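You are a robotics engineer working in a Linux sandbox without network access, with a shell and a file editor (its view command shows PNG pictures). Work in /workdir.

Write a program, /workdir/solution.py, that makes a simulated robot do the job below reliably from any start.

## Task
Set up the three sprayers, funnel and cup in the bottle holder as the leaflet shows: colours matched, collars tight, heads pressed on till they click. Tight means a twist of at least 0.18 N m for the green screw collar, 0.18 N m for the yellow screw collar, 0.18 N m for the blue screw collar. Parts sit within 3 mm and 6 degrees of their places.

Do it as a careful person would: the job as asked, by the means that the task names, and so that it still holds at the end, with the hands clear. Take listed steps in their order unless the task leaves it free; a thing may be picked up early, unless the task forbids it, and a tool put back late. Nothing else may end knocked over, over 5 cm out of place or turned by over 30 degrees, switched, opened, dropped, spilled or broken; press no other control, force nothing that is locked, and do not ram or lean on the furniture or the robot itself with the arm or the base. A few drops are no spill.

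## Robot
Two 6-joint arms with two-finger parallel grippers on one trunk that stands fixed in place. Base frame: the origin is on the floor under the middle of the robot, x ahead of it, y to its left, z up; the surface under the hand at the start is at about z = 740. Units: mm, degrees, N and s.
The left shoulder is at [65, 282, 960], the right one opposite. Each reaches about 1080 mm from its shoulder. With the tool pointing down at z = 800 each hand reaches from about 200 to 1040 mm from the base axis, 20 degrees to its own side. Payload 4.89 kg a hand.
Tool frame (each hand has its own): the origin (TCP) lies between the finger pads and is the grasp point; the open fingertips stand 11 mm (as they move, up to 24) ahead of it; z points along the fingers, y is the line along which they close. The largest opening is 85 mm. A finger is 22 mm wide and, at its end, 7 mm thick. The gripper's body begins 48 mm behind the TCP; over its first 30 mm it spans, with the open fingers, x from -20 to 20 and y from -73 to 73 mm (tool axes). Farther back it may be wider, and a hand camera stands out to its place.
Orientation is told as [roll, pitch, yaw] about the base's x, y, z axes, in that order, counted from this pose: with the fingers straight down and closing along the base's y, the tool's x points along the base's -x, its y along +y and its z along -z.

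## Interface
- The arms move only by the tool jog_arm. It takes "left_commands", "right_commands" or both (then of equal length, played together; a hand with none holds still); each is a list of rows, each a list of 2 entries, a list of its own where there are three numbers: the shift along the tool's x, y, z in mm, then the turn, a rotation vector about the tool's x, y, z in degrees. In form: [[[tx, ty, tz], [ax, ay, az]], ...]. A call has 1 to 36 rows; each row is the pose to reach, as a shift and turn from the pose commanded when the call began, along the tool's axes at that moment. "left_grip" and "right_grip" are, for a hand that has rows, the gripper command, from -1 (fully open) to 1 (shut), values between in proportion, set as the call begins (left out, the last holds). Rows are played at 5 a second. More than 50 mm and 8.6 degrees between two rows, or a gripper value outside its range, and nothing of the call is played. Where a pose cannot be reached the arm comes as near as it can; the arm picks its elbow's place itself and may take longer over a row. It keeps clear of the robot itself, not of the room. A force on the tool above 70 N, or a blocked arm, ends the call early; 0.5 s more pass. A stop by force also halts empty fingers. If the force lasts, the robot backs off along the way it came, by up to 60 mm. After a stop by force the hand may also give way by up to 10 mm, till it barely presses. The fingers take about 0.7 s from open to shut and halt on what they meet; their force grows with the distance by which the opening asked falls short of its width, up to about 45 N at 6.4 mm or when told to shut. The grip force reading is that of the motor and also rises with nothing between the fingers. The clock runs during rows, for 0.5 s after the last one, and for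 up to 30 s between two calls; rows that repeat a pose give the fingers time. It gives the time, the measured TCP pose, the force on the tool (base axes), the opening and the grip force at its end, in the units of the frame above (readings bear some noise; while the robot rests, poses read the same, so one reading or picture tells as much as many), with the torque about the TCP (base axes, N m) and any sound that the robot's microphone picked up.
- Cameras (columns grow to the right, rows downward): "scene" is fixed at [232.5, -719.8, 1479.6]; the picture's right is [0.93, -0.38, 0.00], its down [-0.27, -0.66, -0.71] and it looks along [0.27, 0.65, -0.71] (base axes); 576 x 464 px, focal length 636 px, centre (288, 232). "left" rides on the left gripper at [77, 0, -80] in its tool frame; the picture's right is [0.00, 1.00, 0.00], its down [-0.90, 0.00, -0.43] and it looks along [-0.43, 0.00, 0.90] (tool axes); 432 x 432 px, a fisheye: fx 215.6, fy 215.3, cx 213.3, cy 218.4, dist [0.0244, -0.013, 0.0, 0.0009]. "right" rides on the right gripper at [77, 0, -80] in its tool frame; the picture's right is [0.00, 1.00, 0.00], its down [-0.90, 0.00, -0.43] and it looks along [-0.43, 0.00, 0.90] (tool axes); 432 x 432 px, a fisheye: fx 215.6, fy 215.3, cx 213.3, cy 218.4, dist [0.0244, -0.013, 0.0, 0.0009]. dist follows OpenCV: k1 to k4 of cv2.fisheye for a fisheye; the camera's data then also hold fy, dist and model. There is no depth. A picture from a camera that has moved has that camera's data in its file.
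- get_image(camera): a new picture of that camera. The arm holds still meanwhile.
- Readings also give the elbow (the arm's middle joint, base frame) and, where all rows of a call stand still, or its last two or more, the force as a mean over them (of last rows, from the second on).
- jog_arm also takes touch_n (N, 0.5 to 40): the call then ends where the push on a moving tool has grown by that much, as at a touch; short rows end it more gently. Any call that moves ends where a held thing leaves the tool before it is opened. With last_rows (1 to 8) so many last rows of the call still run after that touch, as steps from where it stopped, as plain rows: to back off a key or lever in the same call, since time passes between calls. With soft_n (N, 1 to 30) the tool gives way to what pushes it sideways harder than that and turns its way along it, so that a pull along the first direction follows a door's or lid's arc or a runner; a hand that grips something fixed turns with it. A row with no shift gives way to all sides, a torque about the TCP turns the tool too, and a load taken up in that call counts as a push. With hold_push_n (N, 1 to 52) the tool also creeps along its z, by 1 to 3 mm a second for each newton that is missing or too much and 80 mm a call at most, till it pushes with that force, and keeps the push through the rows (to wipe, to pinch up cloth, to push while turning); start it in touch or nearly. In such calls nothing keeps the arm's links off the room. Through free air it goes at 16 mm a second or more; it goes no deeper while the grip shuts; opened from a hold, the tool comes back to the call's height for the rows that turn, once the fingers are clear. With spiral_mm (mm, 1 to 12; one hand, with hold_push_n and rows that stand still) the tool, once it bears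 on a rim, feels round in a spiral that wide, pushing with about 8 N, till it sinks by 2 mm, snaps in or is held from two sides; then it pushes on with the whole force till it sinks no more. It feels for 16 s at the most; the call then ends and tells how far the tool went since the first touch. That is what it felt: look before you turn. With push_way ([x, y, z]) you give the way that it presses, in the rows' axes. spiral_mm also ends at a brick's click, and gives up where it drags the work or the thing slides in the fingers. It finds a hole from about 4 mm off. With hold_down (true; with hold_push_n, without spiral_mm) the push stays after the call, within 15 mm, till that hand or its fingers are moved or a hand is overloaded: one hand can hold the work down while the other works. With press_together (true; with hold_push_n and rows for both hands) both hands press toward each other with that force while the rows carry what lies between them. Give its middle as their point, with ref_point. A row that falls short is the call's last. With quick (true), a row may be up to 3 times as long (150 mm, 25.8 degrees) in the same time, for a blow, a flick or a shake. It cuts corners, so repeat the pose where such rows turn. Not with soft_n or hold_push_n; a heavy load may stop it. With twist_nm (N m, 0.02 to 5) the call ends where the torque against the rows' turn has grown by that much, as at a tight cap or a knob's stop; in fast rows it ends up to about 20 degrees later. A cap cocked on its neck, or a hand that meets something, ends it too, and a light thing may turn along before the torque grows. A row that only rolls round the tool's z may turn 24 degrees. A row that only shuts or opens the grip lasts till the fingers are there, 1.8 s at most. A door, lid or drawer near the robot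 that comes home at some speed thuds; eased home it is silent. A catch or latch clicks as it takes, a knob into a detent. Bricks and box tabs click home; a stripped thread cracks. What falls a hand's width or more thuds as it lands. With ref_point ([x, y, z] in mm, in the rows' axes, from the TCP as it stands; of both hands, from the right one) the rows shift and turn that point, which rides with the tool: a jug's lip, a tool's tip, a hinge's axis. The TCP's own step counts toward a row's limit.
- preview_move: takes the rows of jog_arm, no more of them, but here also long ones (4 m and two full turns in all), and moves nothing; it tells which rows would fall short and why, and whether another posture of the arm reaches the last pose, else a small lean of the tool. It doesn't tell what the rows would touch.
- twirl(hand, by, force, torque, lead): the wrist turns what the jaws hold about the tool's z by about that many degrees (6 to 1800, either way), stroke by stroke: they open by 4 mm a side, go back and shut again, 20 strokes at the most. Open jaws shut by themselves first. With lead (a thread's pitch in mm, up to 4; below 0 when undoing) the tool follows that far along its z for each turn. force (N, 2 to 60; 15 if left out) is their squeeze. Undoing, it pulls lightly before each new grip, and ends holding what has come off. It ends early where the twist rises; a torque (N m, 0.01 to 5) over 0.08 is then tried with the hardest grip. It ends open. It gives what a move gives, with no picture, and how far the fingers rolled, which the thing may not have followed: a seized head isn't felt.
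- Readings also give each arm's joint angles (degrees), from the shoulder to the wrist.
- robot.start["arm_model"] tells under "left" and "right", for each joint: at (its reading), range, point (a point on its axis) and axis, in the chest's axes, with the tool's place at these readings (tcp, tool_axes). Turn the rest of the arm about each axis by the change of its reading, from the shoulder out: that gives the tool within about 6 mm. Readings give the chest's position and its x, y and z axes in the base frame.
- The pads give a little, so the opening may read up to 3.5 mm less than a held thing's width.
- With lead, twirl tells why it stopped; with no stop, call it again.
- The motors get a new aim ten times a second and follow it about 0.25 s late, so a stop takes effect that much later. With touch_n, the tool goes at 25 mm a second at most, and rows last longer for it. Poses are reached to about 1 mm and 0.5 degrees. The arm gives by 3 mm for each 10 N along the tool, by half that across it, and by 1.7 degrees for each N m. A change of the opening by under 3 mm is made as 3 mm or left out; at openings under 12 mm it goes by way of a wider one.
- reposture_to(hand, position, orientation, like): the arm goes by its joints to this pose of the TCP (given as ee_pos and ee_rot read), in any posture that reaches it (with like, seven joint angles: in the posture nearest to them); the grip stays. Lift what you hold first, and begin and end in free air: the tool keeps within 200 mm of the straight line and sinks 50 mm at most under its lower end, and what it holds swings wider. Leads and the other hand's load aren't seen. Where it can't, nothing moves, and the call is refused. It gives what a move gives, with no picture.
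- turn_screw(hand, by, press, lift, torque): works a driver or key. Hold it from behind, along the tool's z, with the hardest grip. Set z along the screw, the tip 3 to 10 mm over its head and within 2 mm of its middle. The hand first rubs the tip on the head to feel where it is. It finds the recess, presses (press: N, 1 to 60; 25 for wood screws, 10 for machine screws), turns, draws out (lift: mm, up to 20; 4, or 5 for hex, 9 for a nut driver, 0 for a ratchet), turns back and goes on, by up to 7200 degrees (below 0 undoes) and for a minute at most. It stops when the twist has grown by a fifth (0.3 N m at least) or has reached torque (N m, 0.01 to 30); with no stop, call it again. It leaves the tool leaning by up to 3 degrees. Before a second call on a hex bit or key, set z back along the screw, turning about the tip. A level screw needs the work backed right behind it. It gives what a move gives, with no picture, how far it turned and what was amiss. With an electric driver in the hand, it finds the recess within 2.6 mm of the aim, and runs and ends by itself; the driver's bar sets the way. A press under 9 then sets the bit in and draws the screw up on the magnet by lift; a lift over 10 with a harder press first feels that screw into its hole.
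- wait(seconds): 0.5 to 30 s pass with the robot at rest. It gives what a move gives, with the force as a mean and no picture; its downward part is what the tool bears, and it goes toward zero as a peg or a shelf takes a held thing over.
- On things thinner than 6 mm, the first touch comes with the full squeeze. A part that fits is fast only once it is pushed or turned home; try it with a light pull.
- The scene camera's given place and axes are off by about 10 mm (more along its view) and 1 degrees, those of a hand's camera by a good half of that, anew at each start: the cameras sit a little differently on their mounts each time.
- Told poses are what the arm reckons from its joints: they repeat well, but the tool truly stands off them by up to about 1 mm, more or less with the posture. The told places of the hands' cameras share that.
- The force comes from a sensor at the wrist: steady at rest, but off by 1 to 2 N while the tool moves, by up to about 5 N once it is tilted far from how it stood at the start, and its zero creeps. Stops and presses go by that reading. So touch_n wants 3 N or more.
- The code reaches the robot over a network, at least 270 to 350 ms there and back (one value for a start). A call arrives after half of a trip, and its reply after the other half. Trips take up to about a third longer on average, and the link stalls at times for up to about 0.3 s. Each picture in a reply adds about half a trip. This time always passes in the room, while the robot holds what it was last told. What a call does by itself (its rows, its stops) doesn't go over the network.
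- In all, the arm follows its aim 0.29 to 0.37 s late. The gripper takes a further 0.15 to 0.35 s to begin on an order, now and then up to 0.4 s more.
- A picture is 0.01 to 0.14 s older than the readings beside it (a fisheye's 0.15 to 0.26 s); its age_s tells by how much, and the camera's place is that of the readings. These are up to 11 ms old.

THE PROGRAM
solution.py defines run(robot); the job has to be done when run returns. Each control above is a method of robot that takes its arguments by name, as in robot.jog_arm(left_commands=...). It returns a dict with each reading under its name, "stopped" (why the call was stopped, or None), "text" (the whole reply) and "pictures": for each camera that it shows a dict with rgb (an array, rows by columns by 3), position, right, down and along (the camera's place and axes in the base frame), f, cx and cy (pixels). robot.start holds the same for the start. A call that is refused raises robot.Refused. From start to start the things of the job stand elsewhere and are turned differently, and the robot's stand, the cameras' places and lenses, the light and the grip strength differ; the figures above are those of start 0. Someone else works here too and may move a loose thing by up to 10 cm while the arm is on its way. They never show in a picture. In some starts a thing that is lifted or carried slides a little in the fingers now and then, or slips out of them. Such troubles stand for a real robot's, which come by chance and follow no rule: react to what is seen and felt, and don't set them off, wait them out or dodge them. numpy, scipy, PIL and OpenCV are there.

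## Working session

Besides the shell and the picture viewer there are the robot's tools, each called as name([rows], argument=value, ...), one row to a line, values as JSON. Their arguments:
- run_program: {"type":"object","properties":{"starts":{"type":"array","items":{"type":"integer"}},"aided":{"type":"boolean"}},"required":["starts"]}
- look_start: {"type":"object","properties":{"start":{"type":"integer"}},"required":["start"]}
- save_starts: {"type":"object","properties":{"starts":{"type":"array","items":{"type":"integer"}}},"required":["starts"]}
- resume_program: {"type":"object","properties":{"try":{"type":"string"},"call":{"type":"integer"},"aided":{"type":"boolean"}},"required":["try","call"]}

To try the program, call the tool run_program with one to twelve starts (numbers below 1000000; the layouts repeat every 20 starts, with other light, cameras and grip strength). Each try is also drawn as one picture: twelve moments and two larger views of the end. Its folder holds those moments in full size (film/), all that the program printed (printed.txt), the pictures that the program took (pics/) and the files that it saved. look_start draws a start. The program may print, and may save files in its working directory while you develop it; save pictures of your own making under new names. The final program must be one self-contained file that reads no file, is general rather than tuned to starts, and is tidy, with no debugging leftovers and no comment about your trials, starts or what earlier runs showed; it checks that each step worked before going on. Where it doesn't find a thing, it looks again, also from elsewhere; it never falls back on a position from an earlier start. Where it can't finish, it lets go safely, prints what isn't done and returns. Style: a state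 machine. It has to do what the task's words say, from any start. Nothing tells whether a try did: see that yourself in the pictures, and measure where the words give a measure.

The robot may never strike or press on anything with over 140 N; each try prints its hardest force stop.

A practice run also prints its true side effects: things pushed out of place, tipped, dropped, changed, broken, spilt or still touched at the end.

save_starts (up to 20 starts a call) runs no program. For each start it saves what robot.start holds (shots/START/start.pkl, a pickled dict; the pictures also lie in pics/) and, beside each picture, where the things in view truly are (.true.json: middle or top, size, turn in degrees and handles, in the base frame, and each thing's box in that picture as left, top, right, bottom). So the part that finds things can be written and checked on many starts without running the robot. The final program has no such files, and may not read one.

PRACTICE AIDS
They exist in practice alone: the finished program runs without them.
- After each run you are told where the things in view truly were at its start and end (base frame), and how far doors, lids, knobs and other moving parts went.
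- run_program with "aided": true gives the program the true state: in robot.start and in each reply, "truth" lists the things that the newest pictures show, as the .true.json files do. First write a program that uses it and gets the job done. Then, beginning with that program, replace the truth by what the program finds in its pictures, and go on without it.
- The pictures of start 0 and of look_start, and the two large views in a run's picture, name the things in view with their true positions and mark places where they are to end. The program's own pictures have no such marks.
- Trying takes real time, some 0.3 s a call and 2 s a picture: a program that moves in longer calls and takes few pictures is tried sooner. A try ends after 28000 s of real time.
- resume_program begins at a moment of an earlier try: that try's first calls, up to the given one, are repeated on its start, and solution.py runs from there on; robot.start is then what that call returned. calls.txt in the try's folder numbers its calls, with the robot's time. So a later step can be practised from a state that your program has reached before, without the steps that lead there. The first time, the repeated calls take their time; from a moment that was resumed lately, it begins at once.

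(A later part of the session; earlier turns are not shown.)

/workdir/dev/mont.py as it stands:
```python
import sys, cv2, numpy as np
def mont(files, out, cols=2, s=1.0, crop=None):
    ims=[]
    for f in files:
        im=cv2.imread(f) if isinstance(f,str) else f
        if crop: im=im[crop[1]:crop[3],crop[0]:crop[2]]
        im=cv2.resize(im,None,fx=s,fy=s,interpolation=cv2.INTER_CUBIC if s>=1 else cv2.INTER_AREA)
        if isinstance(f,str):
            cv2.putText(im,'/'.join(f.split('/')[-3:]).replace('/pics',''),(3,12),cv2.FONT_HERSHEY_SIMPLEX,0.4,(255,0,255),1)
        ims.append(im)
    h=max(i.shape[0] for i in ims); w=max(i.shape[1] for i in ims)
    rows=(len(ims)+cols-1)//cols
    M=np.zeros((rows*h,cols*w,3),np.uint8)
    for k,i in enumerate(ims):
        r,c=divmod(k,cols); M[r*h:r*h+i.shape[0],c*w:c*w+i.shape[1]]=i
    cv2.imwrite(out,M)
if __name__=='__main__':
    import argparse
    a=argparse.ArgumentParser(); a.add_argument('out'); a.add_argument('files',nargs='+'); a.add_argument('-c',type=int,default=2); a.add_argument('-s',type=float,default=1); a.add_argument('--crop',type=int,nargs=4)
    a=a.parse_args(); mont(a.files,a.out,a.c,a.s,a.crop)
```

View /workdir/v/a.png

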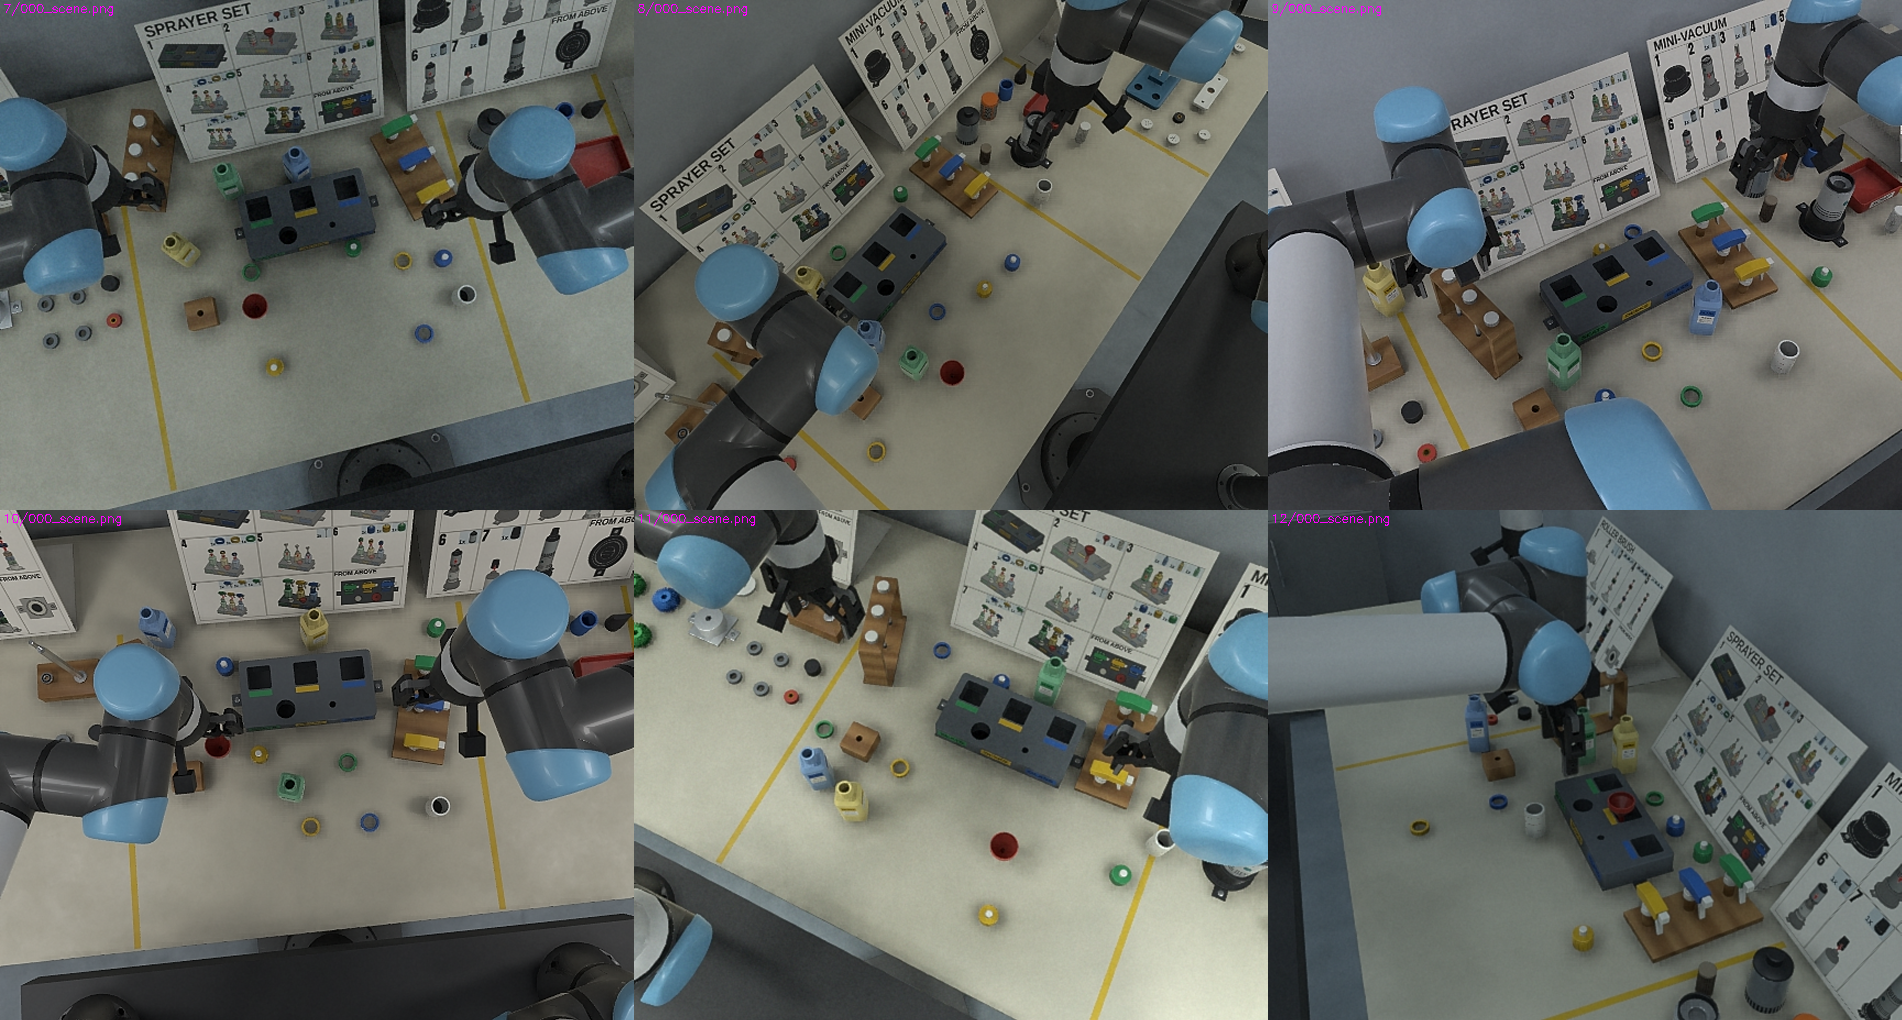

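View /workdir/v/b.png

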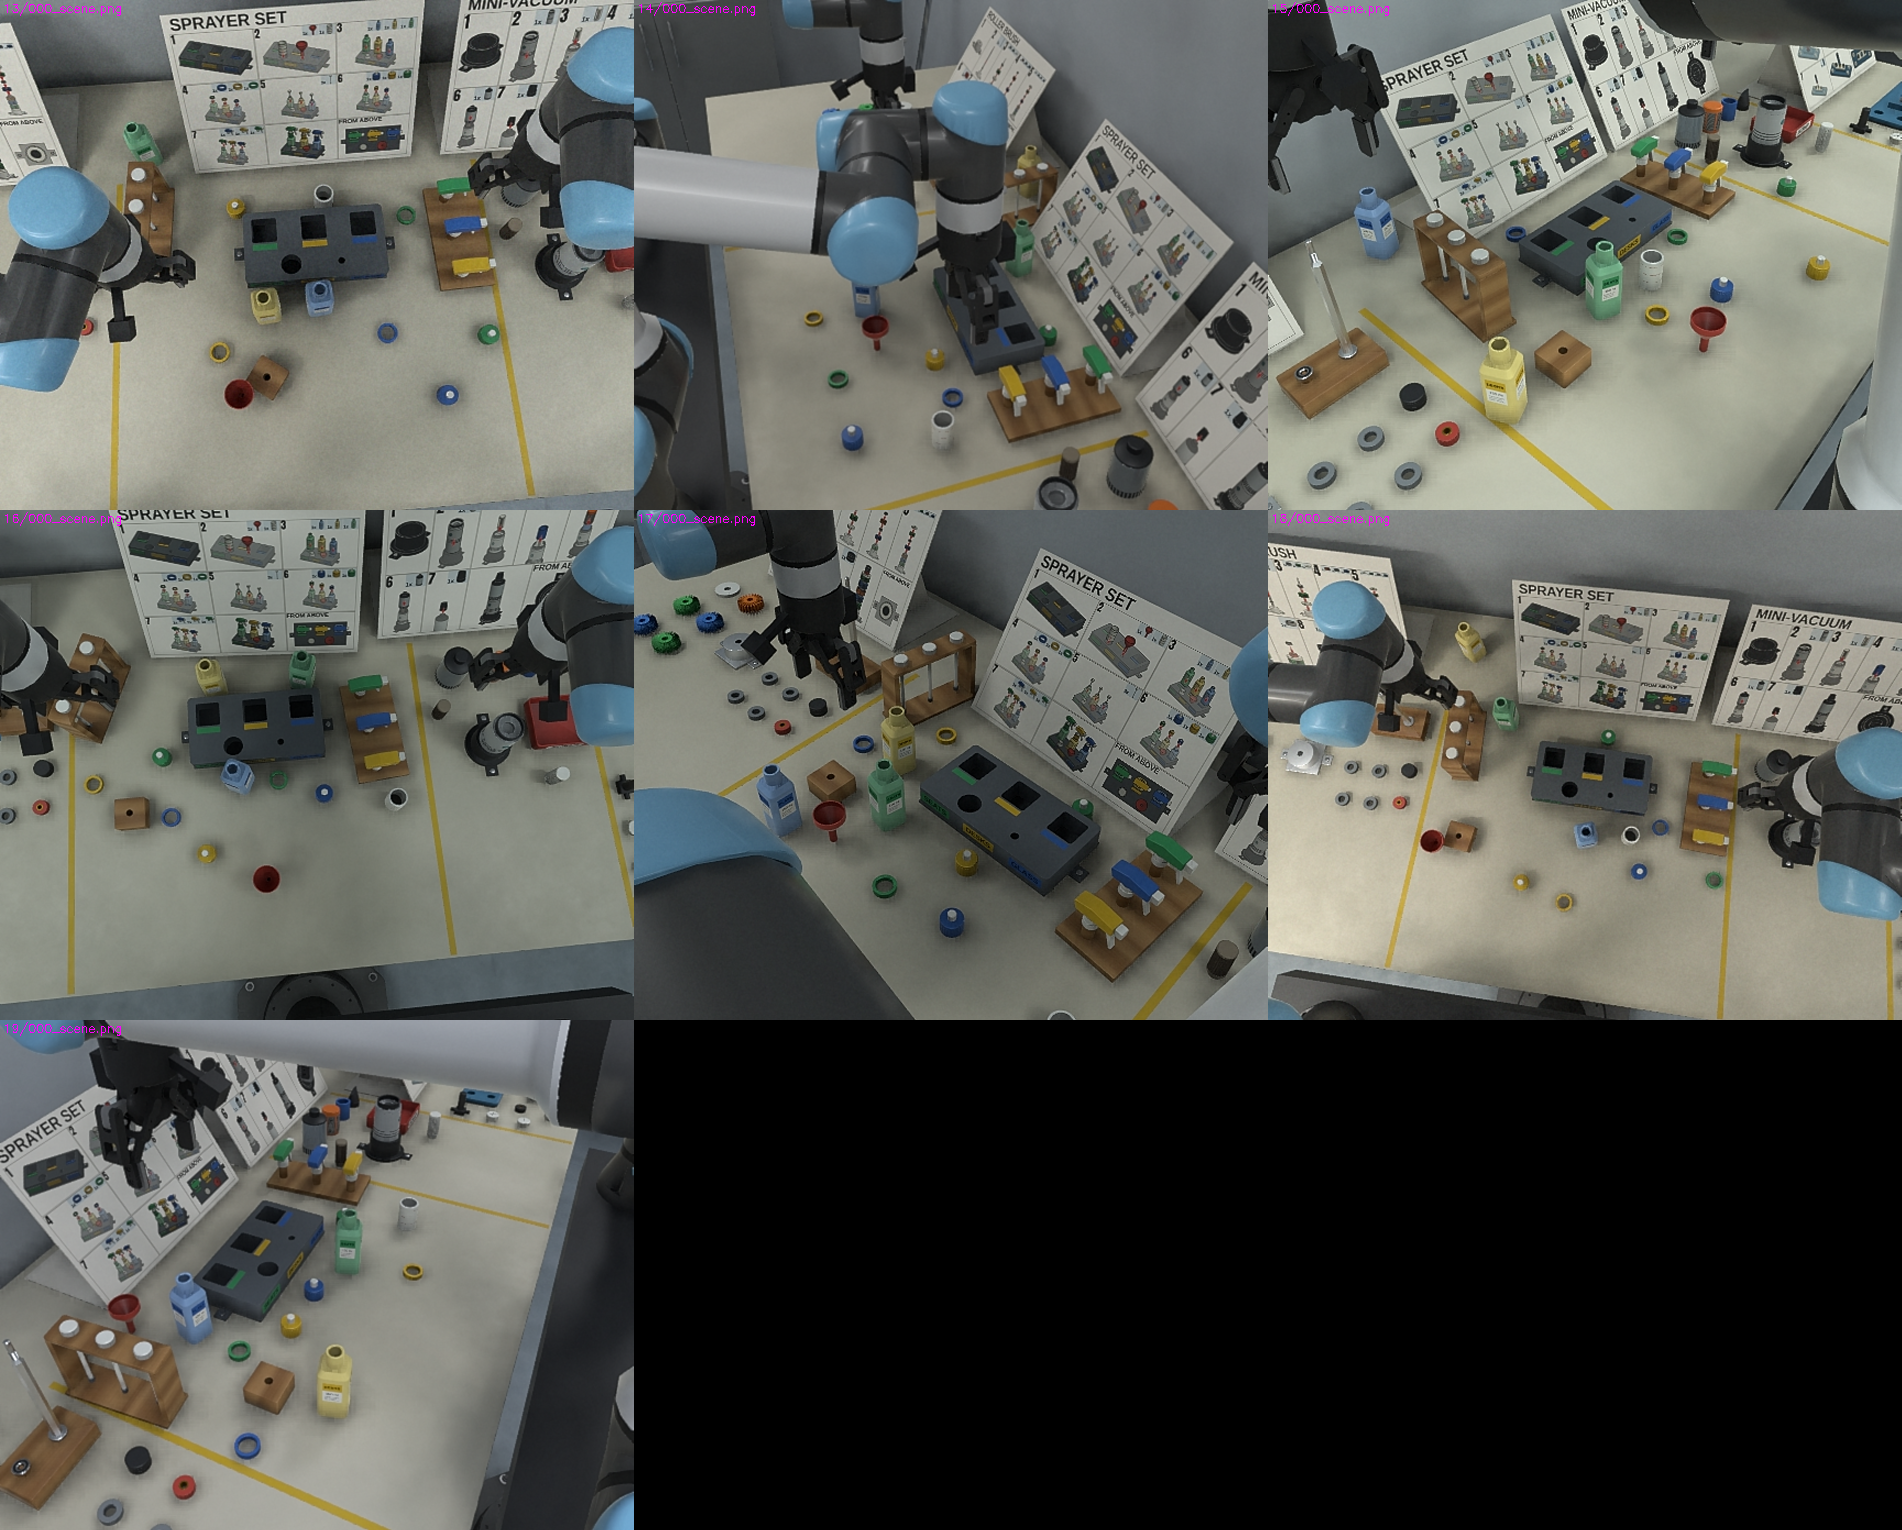

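```bash
cd /workdir; cat > dev/base.py <<'E'
import numpy as np, cv2, pickle, time
from scipy.spatial.transform import Rotation as Rot
R0=np.diag([-1.,1.,-1.])
def rpy(r,p,y): return Rot.from_euler('xyz',[r,p,y],degrees=True).as_matrix()@R0
class Bot:
    def __init__(s,robot):
        s.r=robot; s.last=robot.start; s.n=0
        s.cmd={h:(np.array(s.last[h+'_ee_pos'],float),rpy(*s.last[h+'_ee_rot'])) for h in('left','right')}
    def pose(s,h): return np.array(s.last[h+'_ee_pos'],float),rpy(*s.last[h+'_ee_rot'])
    def show(s,h,tag=''):
        l=s.last
        print(tag,'t',l['time'],h,l[h+'_ee_pos'],l[h+'_ee_rot'],'F',l[h+'_contact_force'],'T',l[h+'_torque'],'op',l[h+'_opening'],l[h+'_gripper_force'],'stop',l['stopped'],list(l.get('pictures',{})))
    def move(s,h,p,R=None,grip=None,step=40,ang=8,hold=0,**kw):
        p0,Ra=s.pose(h)
        p=np.array(p,float); R=Ra if R is None else R
        d=Ra.T@(p-p0); rv=Rot.from_matrix(Ra.T@R).as_rotvec(degrees=True)
        n=int(max(1,np.ceil(np.linalg.norm(d)/step),np.ceil(np.linalg.norm(rv)/ang)))
        if n+hold>36:
            f=30/n
            s.move(h,p0+(p-p0)*f,Ra@Rot.from_rotvec(rv*f,degrees=True).as_matrix(),grip,step,ang,0,**kw)
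            return s.move(h,p,R,None,step,ang,hold,**kw)
        rows=[[list(d*k/n),list(rv*k/n)] for k in range(1,n+1)]
        rows+=[rows[-1]]*hold
        a={h+'_commands':rows}
        if grip is not None: a[h+'_grip']=grip
        s.last=s.r.jog_arm(**a,**kw)
        return s.last
    def pic(s,c,name):
        r=s.r.get_image(camera=c)
        p=r['pictures'][c]
        pickle.dump({k:v for k,v in r.items()},open(name+'.pkl','wb'))
        cv2.imwrite(name+'.png',p['rgb'][...,::-1])
        return r
E
cat dev/base.py > solution.py; cat >> solution.py <<'E'
def run(robot):
    b=Bot(robot)
    print([x for x in dir(robot) if not x.startswith('_')])
    print(robot.start.get('truth'))
    r=b.move('left',[500,450,1100],rpy(0,0,0)); print(r['text']); print(r.keys())
    r=b.move('right',[660,0,1000],rpy(0,-35,0)); b.show('right')
    r=b.pic('right','leaf0'); print(r['text']); print(r.keys()); print(r.get('truth'))
    k=1
    for z in (990,910):
      for y in (110,0,-110):
        b.move('right',[760 if z>950 else 730,y,z+20],rpy(0,-35,0)); b.show('right')
        b.pic('right','leaf%d'%k); k+=1
    b.move('right',[660,0,1050],rpy(0,0,0))
    b.pic('scene','sc')
E
```

```text
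(no output)
```

run_program(starts=[0], aided=true)

```text
start 0: the program ran to its end; ended at 20 s after 17 calls; force stops 0; side effects: none; picture: runs/002_start0/film.png
truly, at the start (base frame, mm): green bottle middle [544.0, 104.0, 800.0], turned -115.0 degrees; green neck ring middle [748.0, 93.0, 745.0], turned 78.0 degrees; dip tube middle [654.0, 275.0, 811.0], turned -83.0 degrees; yellow bottle middle [853.0, 294.0, 800.0], turned 60.0 degrees; yellow neck ring middle [755.0, 182.0, 745.0], turned 42.0 degrees; dip tube middle [710.0, 282.0, 811.0], turned -83.0 degrees; blue bottle middle [417.0, 73.0, 800.0], turned 102.0 degrees; blue neck ring middle [581.0, 290.0, 745.0], turned 31.0 degrees; dip tube middle [767.0, 290.0, 811.0], turned -83.0 degrees; dosing cup middle [406.0, -359.0, 768.0], turned -149.0 degrees; small red funnel middle [486.0, -72.0, 771.0], turned -116.0 degrees; green screw collar middle [556.0, -37.0, 757.0], turned 171.0 degrees; green spray head middle [703.0, -259.0, 796.0], turned -89.0 degrees; yellow screw collar middle [598.0, -145.0, 757.0], turned 112.0 degrees; yellow spray head middle [553.0, -261.0, 796.0], turned -89.0 degrees; blue screw collar middle [505.0, 326.0, 757.0], turned -35.0 degrees
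truly, at the end (base frame, mm): green bottle middle [544.0, 104.0, 800.0], turned -115.0 degrees; green neck ring middle [748.0, 93.0, 745.0], turned 78.0 degrees; dip tube middle [654.0, 275.0, 811.0], turned -83.0 degrees; yellow bottle middle [853.0, 294.0, 800.0], turned 60.0 degrees; yellow neck ring middle [755.0, 182.0, 745.0], turned 42.0 degrees; dip tube middle [710.0, 282.0, 811.0], turned -83.0 degrees; blue bottle middle [417.0, 73.0, 800.0], turned 102.0 degrees; blue neck ring middle [581.0, 290.0, 745.0], turned 31.0 degrees; dip tube middle [767.0, 290.0, 811.0], turned -83.0 degrees; dosing cup middle [406.0, -359.0, 768.0], turned -149.0 degrees; small red funnel middle [486.0, -72.0, 771.0], turned -116.0 degrees; green screw collar middle [556.0, -37.0, 757.0], turned 171.0 degrees; green spray head middle [703.0, -259.0, 796.0], turned -89.0 degrees; yellow screw collar middle [598.0, -145.0, 757.0], turned 112.0 degrees; yellow spray head middle [553.0, -261.0, 796.0], turned -89.0 degrees; blue screw collar middle [505.0, 326.0, 757.0], turned -35.0 degrees
foot_top_z': [740.0, 861.0]}, {'name': 'yellow neck ring', 'centre': [755.0, 182.0, 745.0], 'size': [35.0, 35.0, 10.0], 'yaw': 42.0, 'tilt': 0, 'foot_top_z': [740.0, 750.0]}, {'name': 'dip tube', 'centre': [710.0, 282.0, 811.0], 'size': [24.0, 24.0, 122.0], 'yaw': -83.0, 'tilt': 0, 'foot_top_z': [750.0, 872.0]}, {'name': 'blue bottle', 'centre': [417.0, 73.0, 800.0], 'size': [44.0, 44.0, 121.0], 'yaw': 102.0, 'tilt': 0, 'foot_top_z': [740.0, 861.0]}, {'name': 'blue neck ring', 'centre': [581.0, 290.0, 745.0], 'size': [35.0, 35.0, 10.0], 'yaw': 31.0, 'tilt': 0, 'foot_top_z': [740.0, 750.0]}, {'name': 'dip tube', 'centre': [767.0, 290.0, 811.0], 'size': [24.0, 24.0, 122.0], 'yaw': -83.0, 'tilt':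 0, 'foot_top_z': [750.0, 872.0]}, {'name': 'dosing cup', 'centre': [406.0, -359.0, 768.0], 'size': [35.0, 35.0, 56.0], 'yaw': -149.0, 'tilt': 0, 'foot_top_z': [740.0, 796.0]}, {'name': 'small red funnel', 'centre': [486.0, -72.0, 771.0], 'size': [48.0, 48.0, 62.0], 'yaw': -116.0, 'tilt': 0, 'foot_top_z': [740.0, 802.0]}, {'name': 'green screw collar', 'centre': [556.0, -37.0, 757.0], 'size': [33.0, 33.0, 35.0], 'yaw': 171.0, 'tilt': 0, 'foot_top_z': [740.0, 775.0]}, {'name': 'green spray head', 'centre': [703.0, -259.0, 796.0], 'size': [75.0, 23.0, 56.0], 'yaw': -89.0, 'tilt': 3, 'foot_top_z': [766.0, 826.0]}, {'name': 'yellow screw collar', 'centre': [598.0, -145.0, 757.0], 'size': [33.0, 33.0, 35.0], 'yaw': 112.0, 'tilt': 0, 'foot_top_z': [740.0, 775.0]}, {'name': 'yellow spray head', 'centre': [553.0, -261.0, 796.0], 'size': [75.0, 23.0, 56.0], 'yaw': -89.0, 'tilt': 3, 'foot_top_z': [766.0, 826.0]}, {'name': 'blue screw collar', 'centre': [505.0, 326.0, 757.0], 'size': [33.0, 33.0, 35.0], 'yaw': -35.0, 'tilt': 0, 'foot_top_z': [740.0, 775.0]}]
 t 6.3 right [759.9, 110.3, 1010.2] [0.1, -35.2, 0.3] F [0.2, -0.1, -1.6] T [0.04, -0.14, 0.01] op 85.3 0.0 stop None []
 t 8.4 right [759.3, -0.1, 1010.1] [0.4, -35.4, -0.2] F [-0.8, 0.2, -2.6] T [0.01, -0.33, -0.03] op 85.3 0.0 stop None []
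 t 10.4 right [760.1, -110.2, 1010.2] [-0.1, -34.8, 0.0] F [0.0, 0.2, -2.0] T [-0.02, -0.18, -0.02] op 85.3 0.1 stop None []
 t 13.1 right [730.5, 110.3, 929.8] [-0.3, -34.7, 0.0] F [0.2, 0.2, -1.1] T [0.01, -0.12, 0.01] op 85.3 0.0 stop None []
 t 15.2 right [729.9, -0.4, 929.6] [0.2, -35.2, -0.1] F [-0.1, -0.3, -1.3] T [0.04, -0.15, 0.02] op 85.3 0.0 stop None []
 t 17.2 right [730.2, -110.1, 929.6] [0.2, -35.2, 0.0] F [-0.6, -0.2, -1.7] T [0.03, -0.22, 0.02] op 85.3 0.1 stop None []
```

```bash
cd /workdir; ls -R runs/002_start0 | head -60; cut -c1-600 runs/002_start0/printed.txt | head -70; cat runs/002_start0/calls.txt | cut -c1-200
```

```text
runs/002_start0:
calls.txt
film
film.png
leaf0.pkl
leaf0.png
leaf1.pkl
leaf1.png
leaf2.pkl
leaf2.png
leaf3.pkl
leaf3.png
leaf4.pkl
leaf4.png
leaf5.pkl
leaf5.png
leaf6.pkl
leaf6.png
pics
printed.txt
sc.pkl
sc.png
solution.py

runs/002_start0/film:
00_0s.png
01_0s.png
02_6s.png
03_6s.png
04_13s.png
05_13s.png
06_20s.png
07_20s.png
08_20s.png
09_20s.png
10_20s.png
11_20s.png

runs/002_start0/pics:
000_left.json
000_left.png
000_right.json
000_right.png
000_scene.json
000_scene.png
003_right.json
003_right.png
006_right.json
006_right.png
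008_right.json
008_right.png
010_right.json
010_right.png
013_right.json
013_right.png
015_right.json
015_right.png
017_right.json
017_right.png
020_scene.json
['Refused', 'start']
[{'name': 'green bottle', 'centre': [544.0, 104.0, 800.0], 'size': [44.0, 44.0, 121.0], 'yaw': -115.0, 'tilt': 0, 'foot_top_z': [740.0, 861.0]}, {'name': 'green neck ring', 'centre': [748.0, 93.0, 745.0], 'size': [35.0, 35.0, 10.0], 'yaw': 78.0, 'tilt': 0, 'foot_top_z': [740.0, 750.0]}, {'name': 'dip tube', 'centre': [654.0, 275.0, 811.0], 'size': [24.0, 24.0, 122.0], 'yaw': -83.0, 'tilt': 0, 'foot_top_z': [750.0, 872.0]}, {'name': 'yellow bottle', 'centre': [853.0, 294.0, 800.0], 'size': [44.0, 44.0, 121.0], 'yaw': 60.0, 'tilt': 0, 'foot_top_z': [740.0, 861.0]}, {'name': 'yellow neck ring', '
time: 1.7
left_ee_pos: [499.9, 449.8, 1100.2]
left_ee_rot: [-0.2, -0.1, 0.0]
left_contact_force: [0.0, -0.3, 0.7]
left_torque: [0.05, 0.0, -0.01]
left_opening: 85.3
left_gripper_force: 0.0
left_joint angles: [-21.6, -9.6, 0.0, 105.0, 95.5, 89.8, -21.6]
left_elbow: [-3.0, 387.0, 1378.9]
right_ee_pos: [533.6, -171.3, 1063.5]
right_ee_rot: [0.1, 0.0, 0.0]
right_contact_force: [-0.1, -0.1, -0.7]
right_torque: [0.02, -0.01, -0.01]
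right_opening: 85.3
right_gripper_force: 0.1
right_joint angles: [13.2, 4.5, 0.0, 97.0, 101.6, 90.0, 13.2]
right_elbow: [91.1, -405.8, 1383.9]
left joints allow a turn about the tool's z of: [150.0, -190.0]
chest position: [0.0, 0.1, 960.1]
chest axes: [[1.0, 0.0001, 0.0], [-0.0001, 1.0, -0.0001], [0.0, 0.0001, 1.0]]
dict_keys(['stopped', 'text', 'time', 'left_ee_pos', 'left_ee_rot', 'left_contact_force', 'left_torque', 'left_opening', 'left_gripper_force', 'left_joint angles', 'left_elbow', 'right_ee_pos', 'right_ee_rot', 'right_contact_force', 'right_torque', 'right_opening', 'right_gripper_force', 'right_joint angles', 'right_elbow', "left joints allow a turn about the tool's z of", 'chest position', 'chest axes', 'truth', 'pictures'])
 t 3.9 right [659.5, -0.0, 1000.5] [-0.3, -34.7, -0.1] F [-0.8, -0.1, -1.7] T [0.02, -0.26, 0.02] op 85.3 0.2 stop None []
taken
dict_keys(['stopped', 'text', 'taken', 'truth', 'pictures'])
[{'name': 'green bottle', 'centre': [544.0, 104.0, 800.0], 'size': [44.0, 44.0, 121.0], 'yaw': -115.0, 'tilt': 0, 'foot_top_z': [740.0, 861.0]}, {'name': 'green neck ring', 'centre': [748.0, 93.0, 745.0], 'size': [35.0, 35.0, 10.0], 'yaw': 78.0, 'tilt': 0, 'foot_top_z': [740.0, 750.0]}, {'name': 'dip tube', 'centre': [654.0, 275.0, 811.0], 'size': [24.0, 24.0, 122.0], 'yaw': -83.0, 'tilt': 0, 'foot_top_z': [750.0, 872.0]}, {'name': 'yellow bottle', 'centre': [853.0, 294.0, 800.0], 'size': [44.0, 44.0, 121.0], 'yaw': 60.0, 'tilt': 0, 'foot_top_z': [740.0, 861.0]}, {'name': 'yellow neck ring', '
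 t 6.3 right [759.9, 110.3, 1010.2] [0.1, -35.2, 0.3] F [0.2, -0.1, -1.6] T [0.04, -0.14, 0.01] op 85.3 0.0 stop None []
 t 8.4 right [759.3, -0.1, 1010.1] [0.4, -35.4, -0.2] F [-0.8, 0.2, -2.6] T [0.01, -0.33, -0.03] op 85.3 0.0 stop None []
 t 10.4 right [760.1, -110.2, 1010.2] [-0.1, -34.8, 0.0] F [0.0, 0.2, -2.0] T [-0.02, -0.18, -0.02] op 85.3 0.1 stop None []
 t 13.1 right [730.5, 110.3, 929.8] [-0.3, -34.7, 0.0] F [0.2, 0.2, -1.1] T [0.01, -0.12, 0.01] op 85.3 0.0 stop None []
 t 15.2 right [729.9, -0.4, 929.6] [0.2, -35.2, -0.1] F [-0.1, -0.3, -1.3] T [0.04, -0.15, 0.02] op 85.3 0.0 stop None []
 t 17.2 right [730.2, -110.1, 929.6] [0.2, -35.2, 0.0] F [-0.6, -0.2, -1.7] T [0.03, -0.22, 0.02] op 85.3 0.1 stop None []
1 1.7 s jog_arm
2 3.9 s jog_arm
3 4.2 s get_image
4 6.3 s jog_arm
5 6.6 s get_image
6 8.4 s jog_arm
7 8.7 s get_image
8 10.4 s jog_arm
9 10.7 s get_image
10 13.1 s jog_arm
11 13.4 s get_image
12 15.2 s jog_arm
13 15.5 s get_image
14 17.2 s jog_arm
15 17.5 s get_image
16 19.7 s jog_arm
17 20.0 s get_image
```

View /workdir/runs/002_start0/film.png

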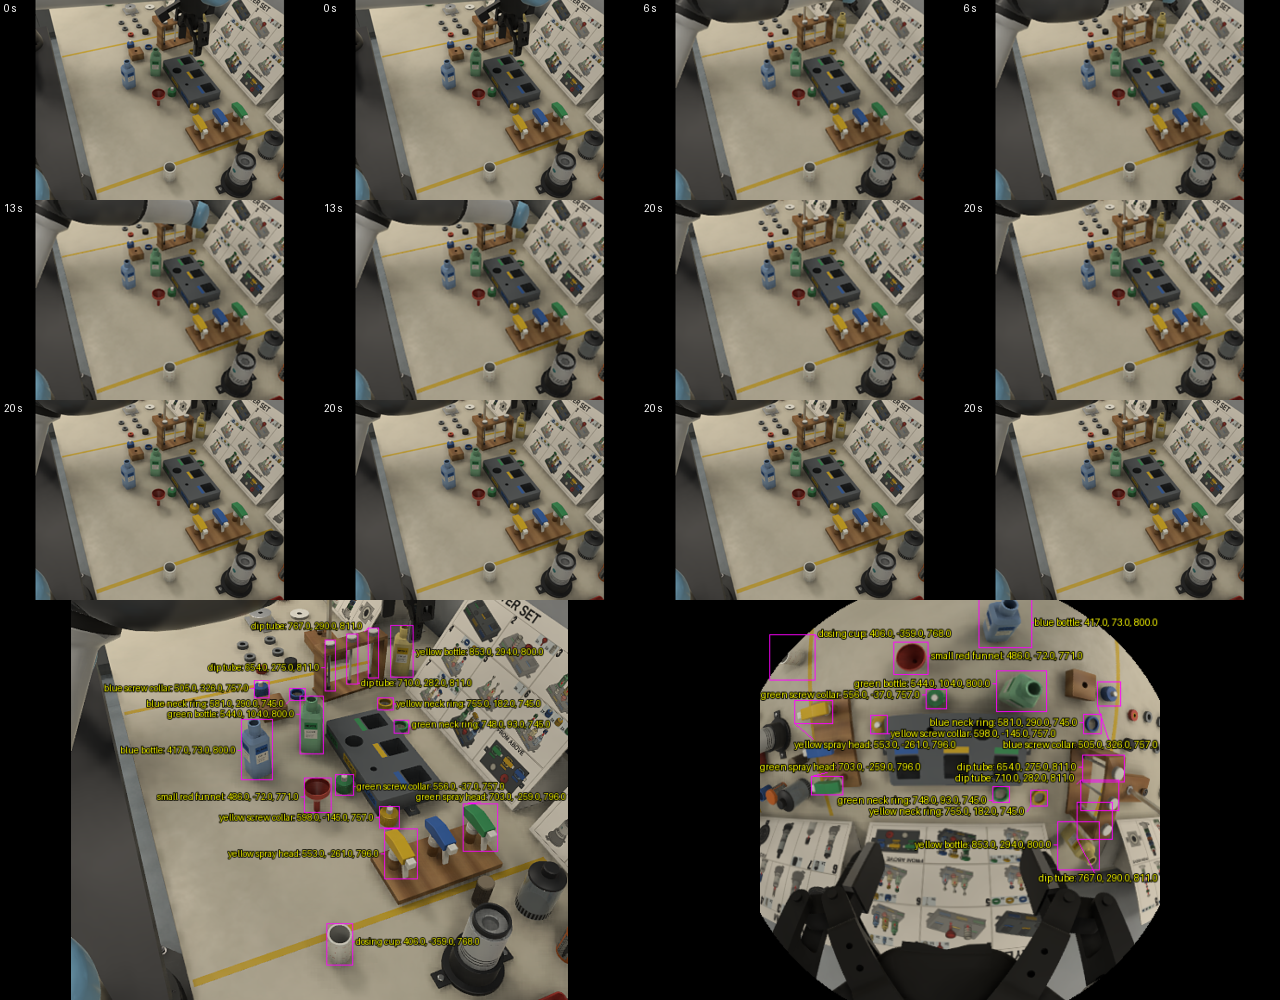

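```bash
cd /workdir; python3 - <<'E'
import sys; sys.path.insert(0,'dev')
from mont import mont
import cv2
ims=[cv2.rotate(cv2.imread(f'runs/002_start0/leaf{k}.png'),cv2.ROTATE_180) for k in range(7)]
mont(ims[1:4],'v/a.png',3,1.55)
mont(ims[4:7],'v/b.png',3,1.55)
E
```

```text
(no output)
```

View /workdir/v/a.png

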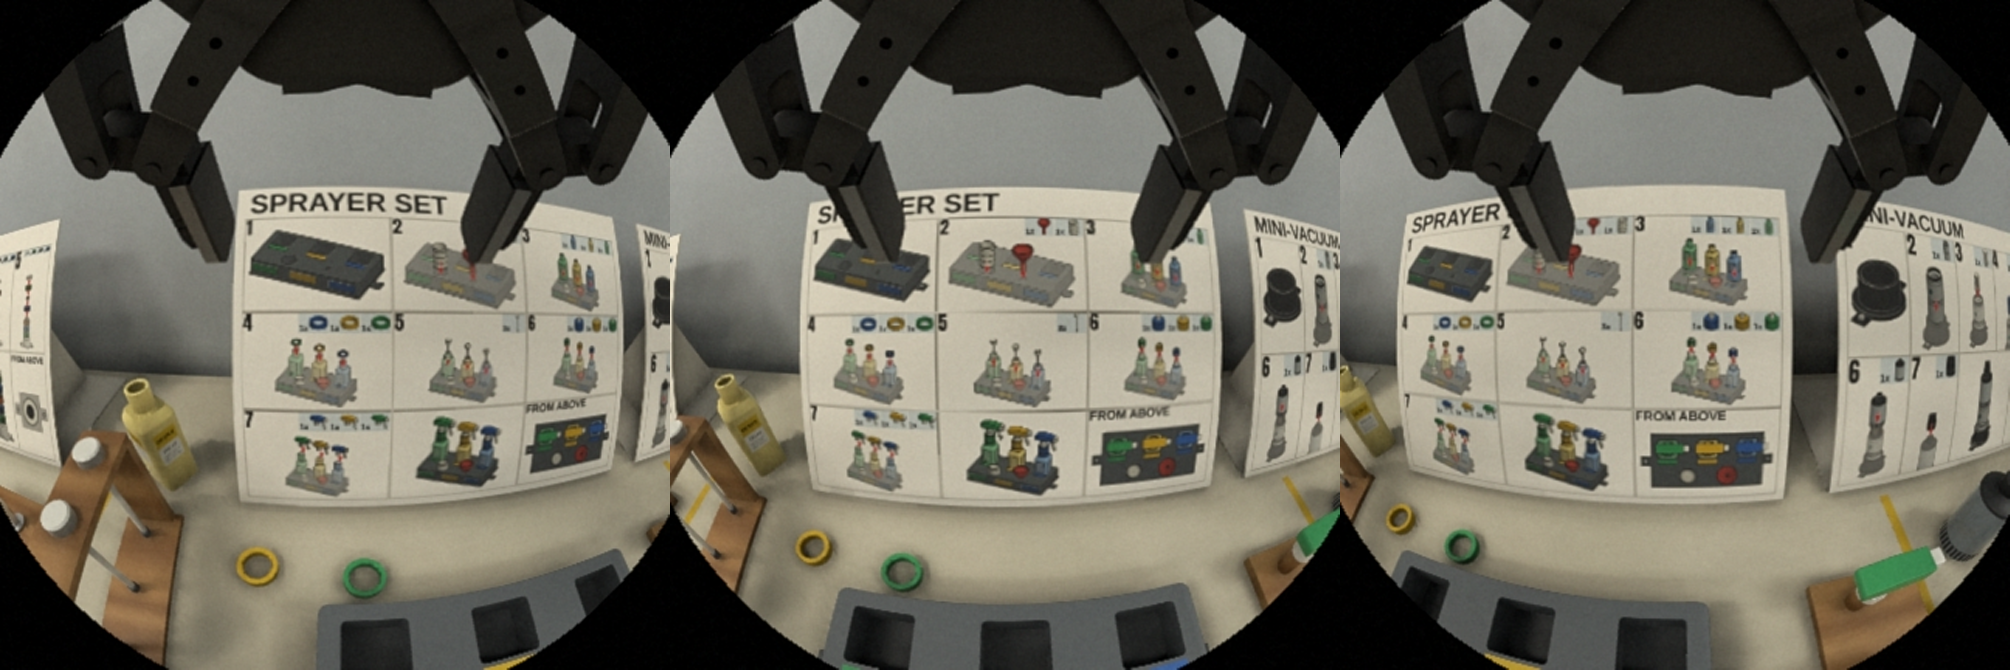

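View /workdir/v/b.png

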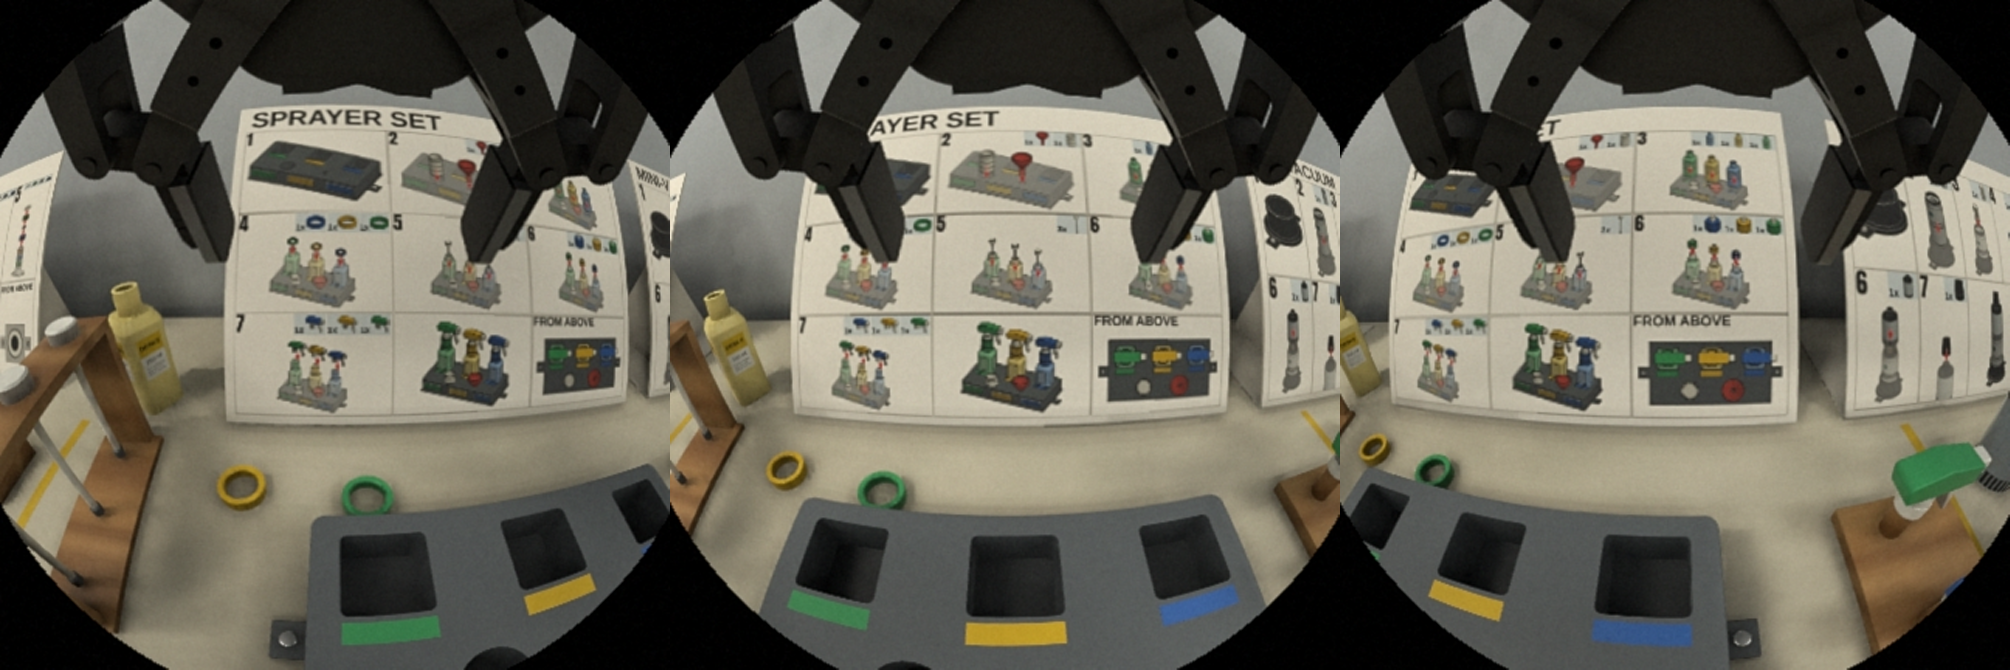

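```bash
cd /workdir; cat > dev/cam.py <<'E'
import numpy as np, cv2, json, pickle
class Cam:
    def __init__(s,p,rgb=None):
        s.o=np.array(p['position'],float); A=np.array([p['right'],p['down'],p['along']],float).T
        u,_,vt=np.linalg.svd(A); s.R=u@vt
        s.fx=p['f']; s.fy=p.get('fy',p['f']); s.cx=p['cx']; s.cy=p['cy']; s.k=np.array(p['dist']) if p.get('model')=='fisheye' else None
        s.rgb=p.get('rgb',rgb)
    @staticmethod
    def load(f):
        f=f.replace('.png','')
        return Cam(json.load(open(f+'.json')),cv2.imread(f+'.png')[...,::-1].copy())
    def proj(s,P):
        q=(np.asarray(P,float)-s.o)@s.R
        if s.k is None: return np.stack([s.fx*q[...,0]/q[...,2]+s.cx,s.fy*q[...,1]/q[...,2]+s.cy],-1)
        r=np.hypot(q[...,0],q[...,1])+1e-9; t=np.arctan2(r,q[...,2]); t2=t*t
        td=t*(1+t2*(s.k[0]+t2*(s.k[1]+t2*(s.k[2]+t2*s.k[3]))))
        return np.stack([s.fx*td*q[...,0]/r+s.cx,s.fy*td*q[...,1]/r+s.cy],-1)
    def ray(s,uv):
        uv=np.asarray(uv,float); x=(uv[...,0]-s.cx)/s.fx; y=(uv[...,1]-s.cy)/s.fy
        if s.k is None: d=np.stack([x,y,np.ones_like(x)],-1); d/=np.linalg.norm(d,axis=-1,keepdims=True)
        else:
            td=np.hypot(x,y)+1e-9; t=td.copy()
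            for _ in range(8):
                t2=t*t; t=td/(1+t2*(s.k[0]+t2*(s.k[1]+t2*(s.k[2]+t2*s.k[3]))))
            d=np.stack([np.sin(t)*x/td,np.sin(t)*y/td,np.cos(t)],-1)
        return d@s.R.T
    def atz(s,uv,z):
        d=s.ray(uv); return s.o+d*((z-s.o[2])/d[...,2])[...,None]
    def plane(s,o,ex,ey,w,h,res,interp=cv2.INTER_CUBIC):
        a,b=np.meshgrid((np.arange(int(w/res))+.5)*res-w/2,(np.arange(int(h/res))+.5)*res-h/2)
        P=np.asarray(o,float)+a[...,None]*np.asarray(ex,float)+b[...,None]*np.asarray(ey,float)
        uv=s.proj(P).astype(np.float32)
        return cv2.remap(s.rgb,uv[...,0],uv[...,1],interp)
    def top(s,c,w,h,res):
        return s.plane(c,[0,-1,0],[-1,0,0],w,h,res)
def tri(cams,uvs):
    A=np.zeros((3,3)); b=np.zeros(3)
    for c,u in zip(cams,uvs):
        d=c.ray(u); M=np.eye(3)-np.outer(d,d); A+=M; b+=M@c.o
    return np.linalg.solve(A,b)
E
python3 - <<'E'
import sys; sys.path.insert(0,'dev')
from cam import *
C=[Cam(pickle.load(open(f'runs/002_start0/leaf{k}.pkl','rb'))['pictures']['right']) for k in range(7)]
def f(x,y): return np.array([431-(x%670)/1.55,431-y/1.55])
print('BL',tri([C[1],C[3],C[4],C[6]],[f(240,502),f(1408,470),f(227,421),f(1391,419)]))
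print('BR',tri([C[1],C[3],C[4],C[6]],[f(616,470),f(1784,499),f(627,414),f(1796,421)]))
print('TL',tri([C[1],C[3],C[4]],[f(238,190),f(1407,215),f(242,108)]))
print('TR',tri([C[1],C[3],C[6]],[f(612,216),f(1785,190),f(1780,112)]))
E
```

```text
BL [816.03337779 207.66965591 741.40429976]
BR [ 815.98270014 -213.86735332  744.04136169]
TL [ 969.26244384  206.07127036 1004.32410517]
TR [ 973.54609562 -213.02047359 1003.85351811]
```

```bash
cd /workdir; cat dev/base.py > solution.py; cat >> solution.py <<'E'
def run(robot):
    b=Bot(robot)
    b.move('left',[500,450,1100],rpy(0,0,0))
    b.move('right',[660,0,1000],rpy(0,-35,0))
    n=np.array([-0.866,0,0.5]); up=np.array([0.5,0,0.866]); R=rpy(0,-35,0)
    def view(y,s,name):
        P=np.array([816,y,742])+up*s
        cam=P+n*135
        tcp=cam-R@np.array([77,0,-80])
        b.move('right',tcp+n*20,R); b.move('right',tcp,R,hold=1); b.show('right'); b.pic('right',name)
    view(0,225,'p2'); view(-135,225,'p3'); view(-135,140,'p6'); view(0,140,'p5'); view(135,140,'p4'); view(120,60,'p7'); view(0,60,'p8'); view(-125,60,'p9')
    b.move('right',[700,-50,1000],rpy(0,0,0))
    # holder from above
    R=rpy(0,25,0)
    def cam_at(c,R,name,h='right'):
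        tcp=np.array(c)-R@np.array([77,0,-80]); b.move(h,tcp,R,hold=1); b.show(h); b.pic(h,name)
    cam_at([660,0,1000],R,'h0')
    cam_at([660,-80,930],R,'h1')
    cam_at([660,0,930],R,'h2')
    cam_at([620,-260,960],R,'s0')
    cam_at([480,-70,930],R,'f0')
    cam_at([406,-359,930],R,'c0')
    cam_at([406,-359,1000],rpy(0,-30,0),'c1')
    cam_at([290,-359,840],rpy(0,-35,0),'c2')
    cam_at([410,-260,840],rpy(0,-45,0),'s1')
    cam_at([350,-80,840],rpy(0,-45,0),'f1')
    cam_at([350,-80,1000],rpy(0,-20,0),'f2')
    b.move('right',[450,-300,1100],rpy(0,0,0))
    cam_at([500,300,1000],R,'l0','left')
    cam_at([540,310,890],R,'l1','left')
    cam_at([540,310,1020],R,'l2','left')
    cam_at([710,282,1020],R,'l3','left')
    cam_at([544,104,1000],R,'l4','left')
    cam_at([417,73,1000],R,'l5','left')
    cam_at([300,250,1000],rpy(0,-45,-40),'l6','left')
    cam_at([330,200,850],rpy(0,-50,-45),'l7','left')
    cam_at([400,330,830],rpy(0,-45,0),'l8','left')
E
```

```text
(no output)
```

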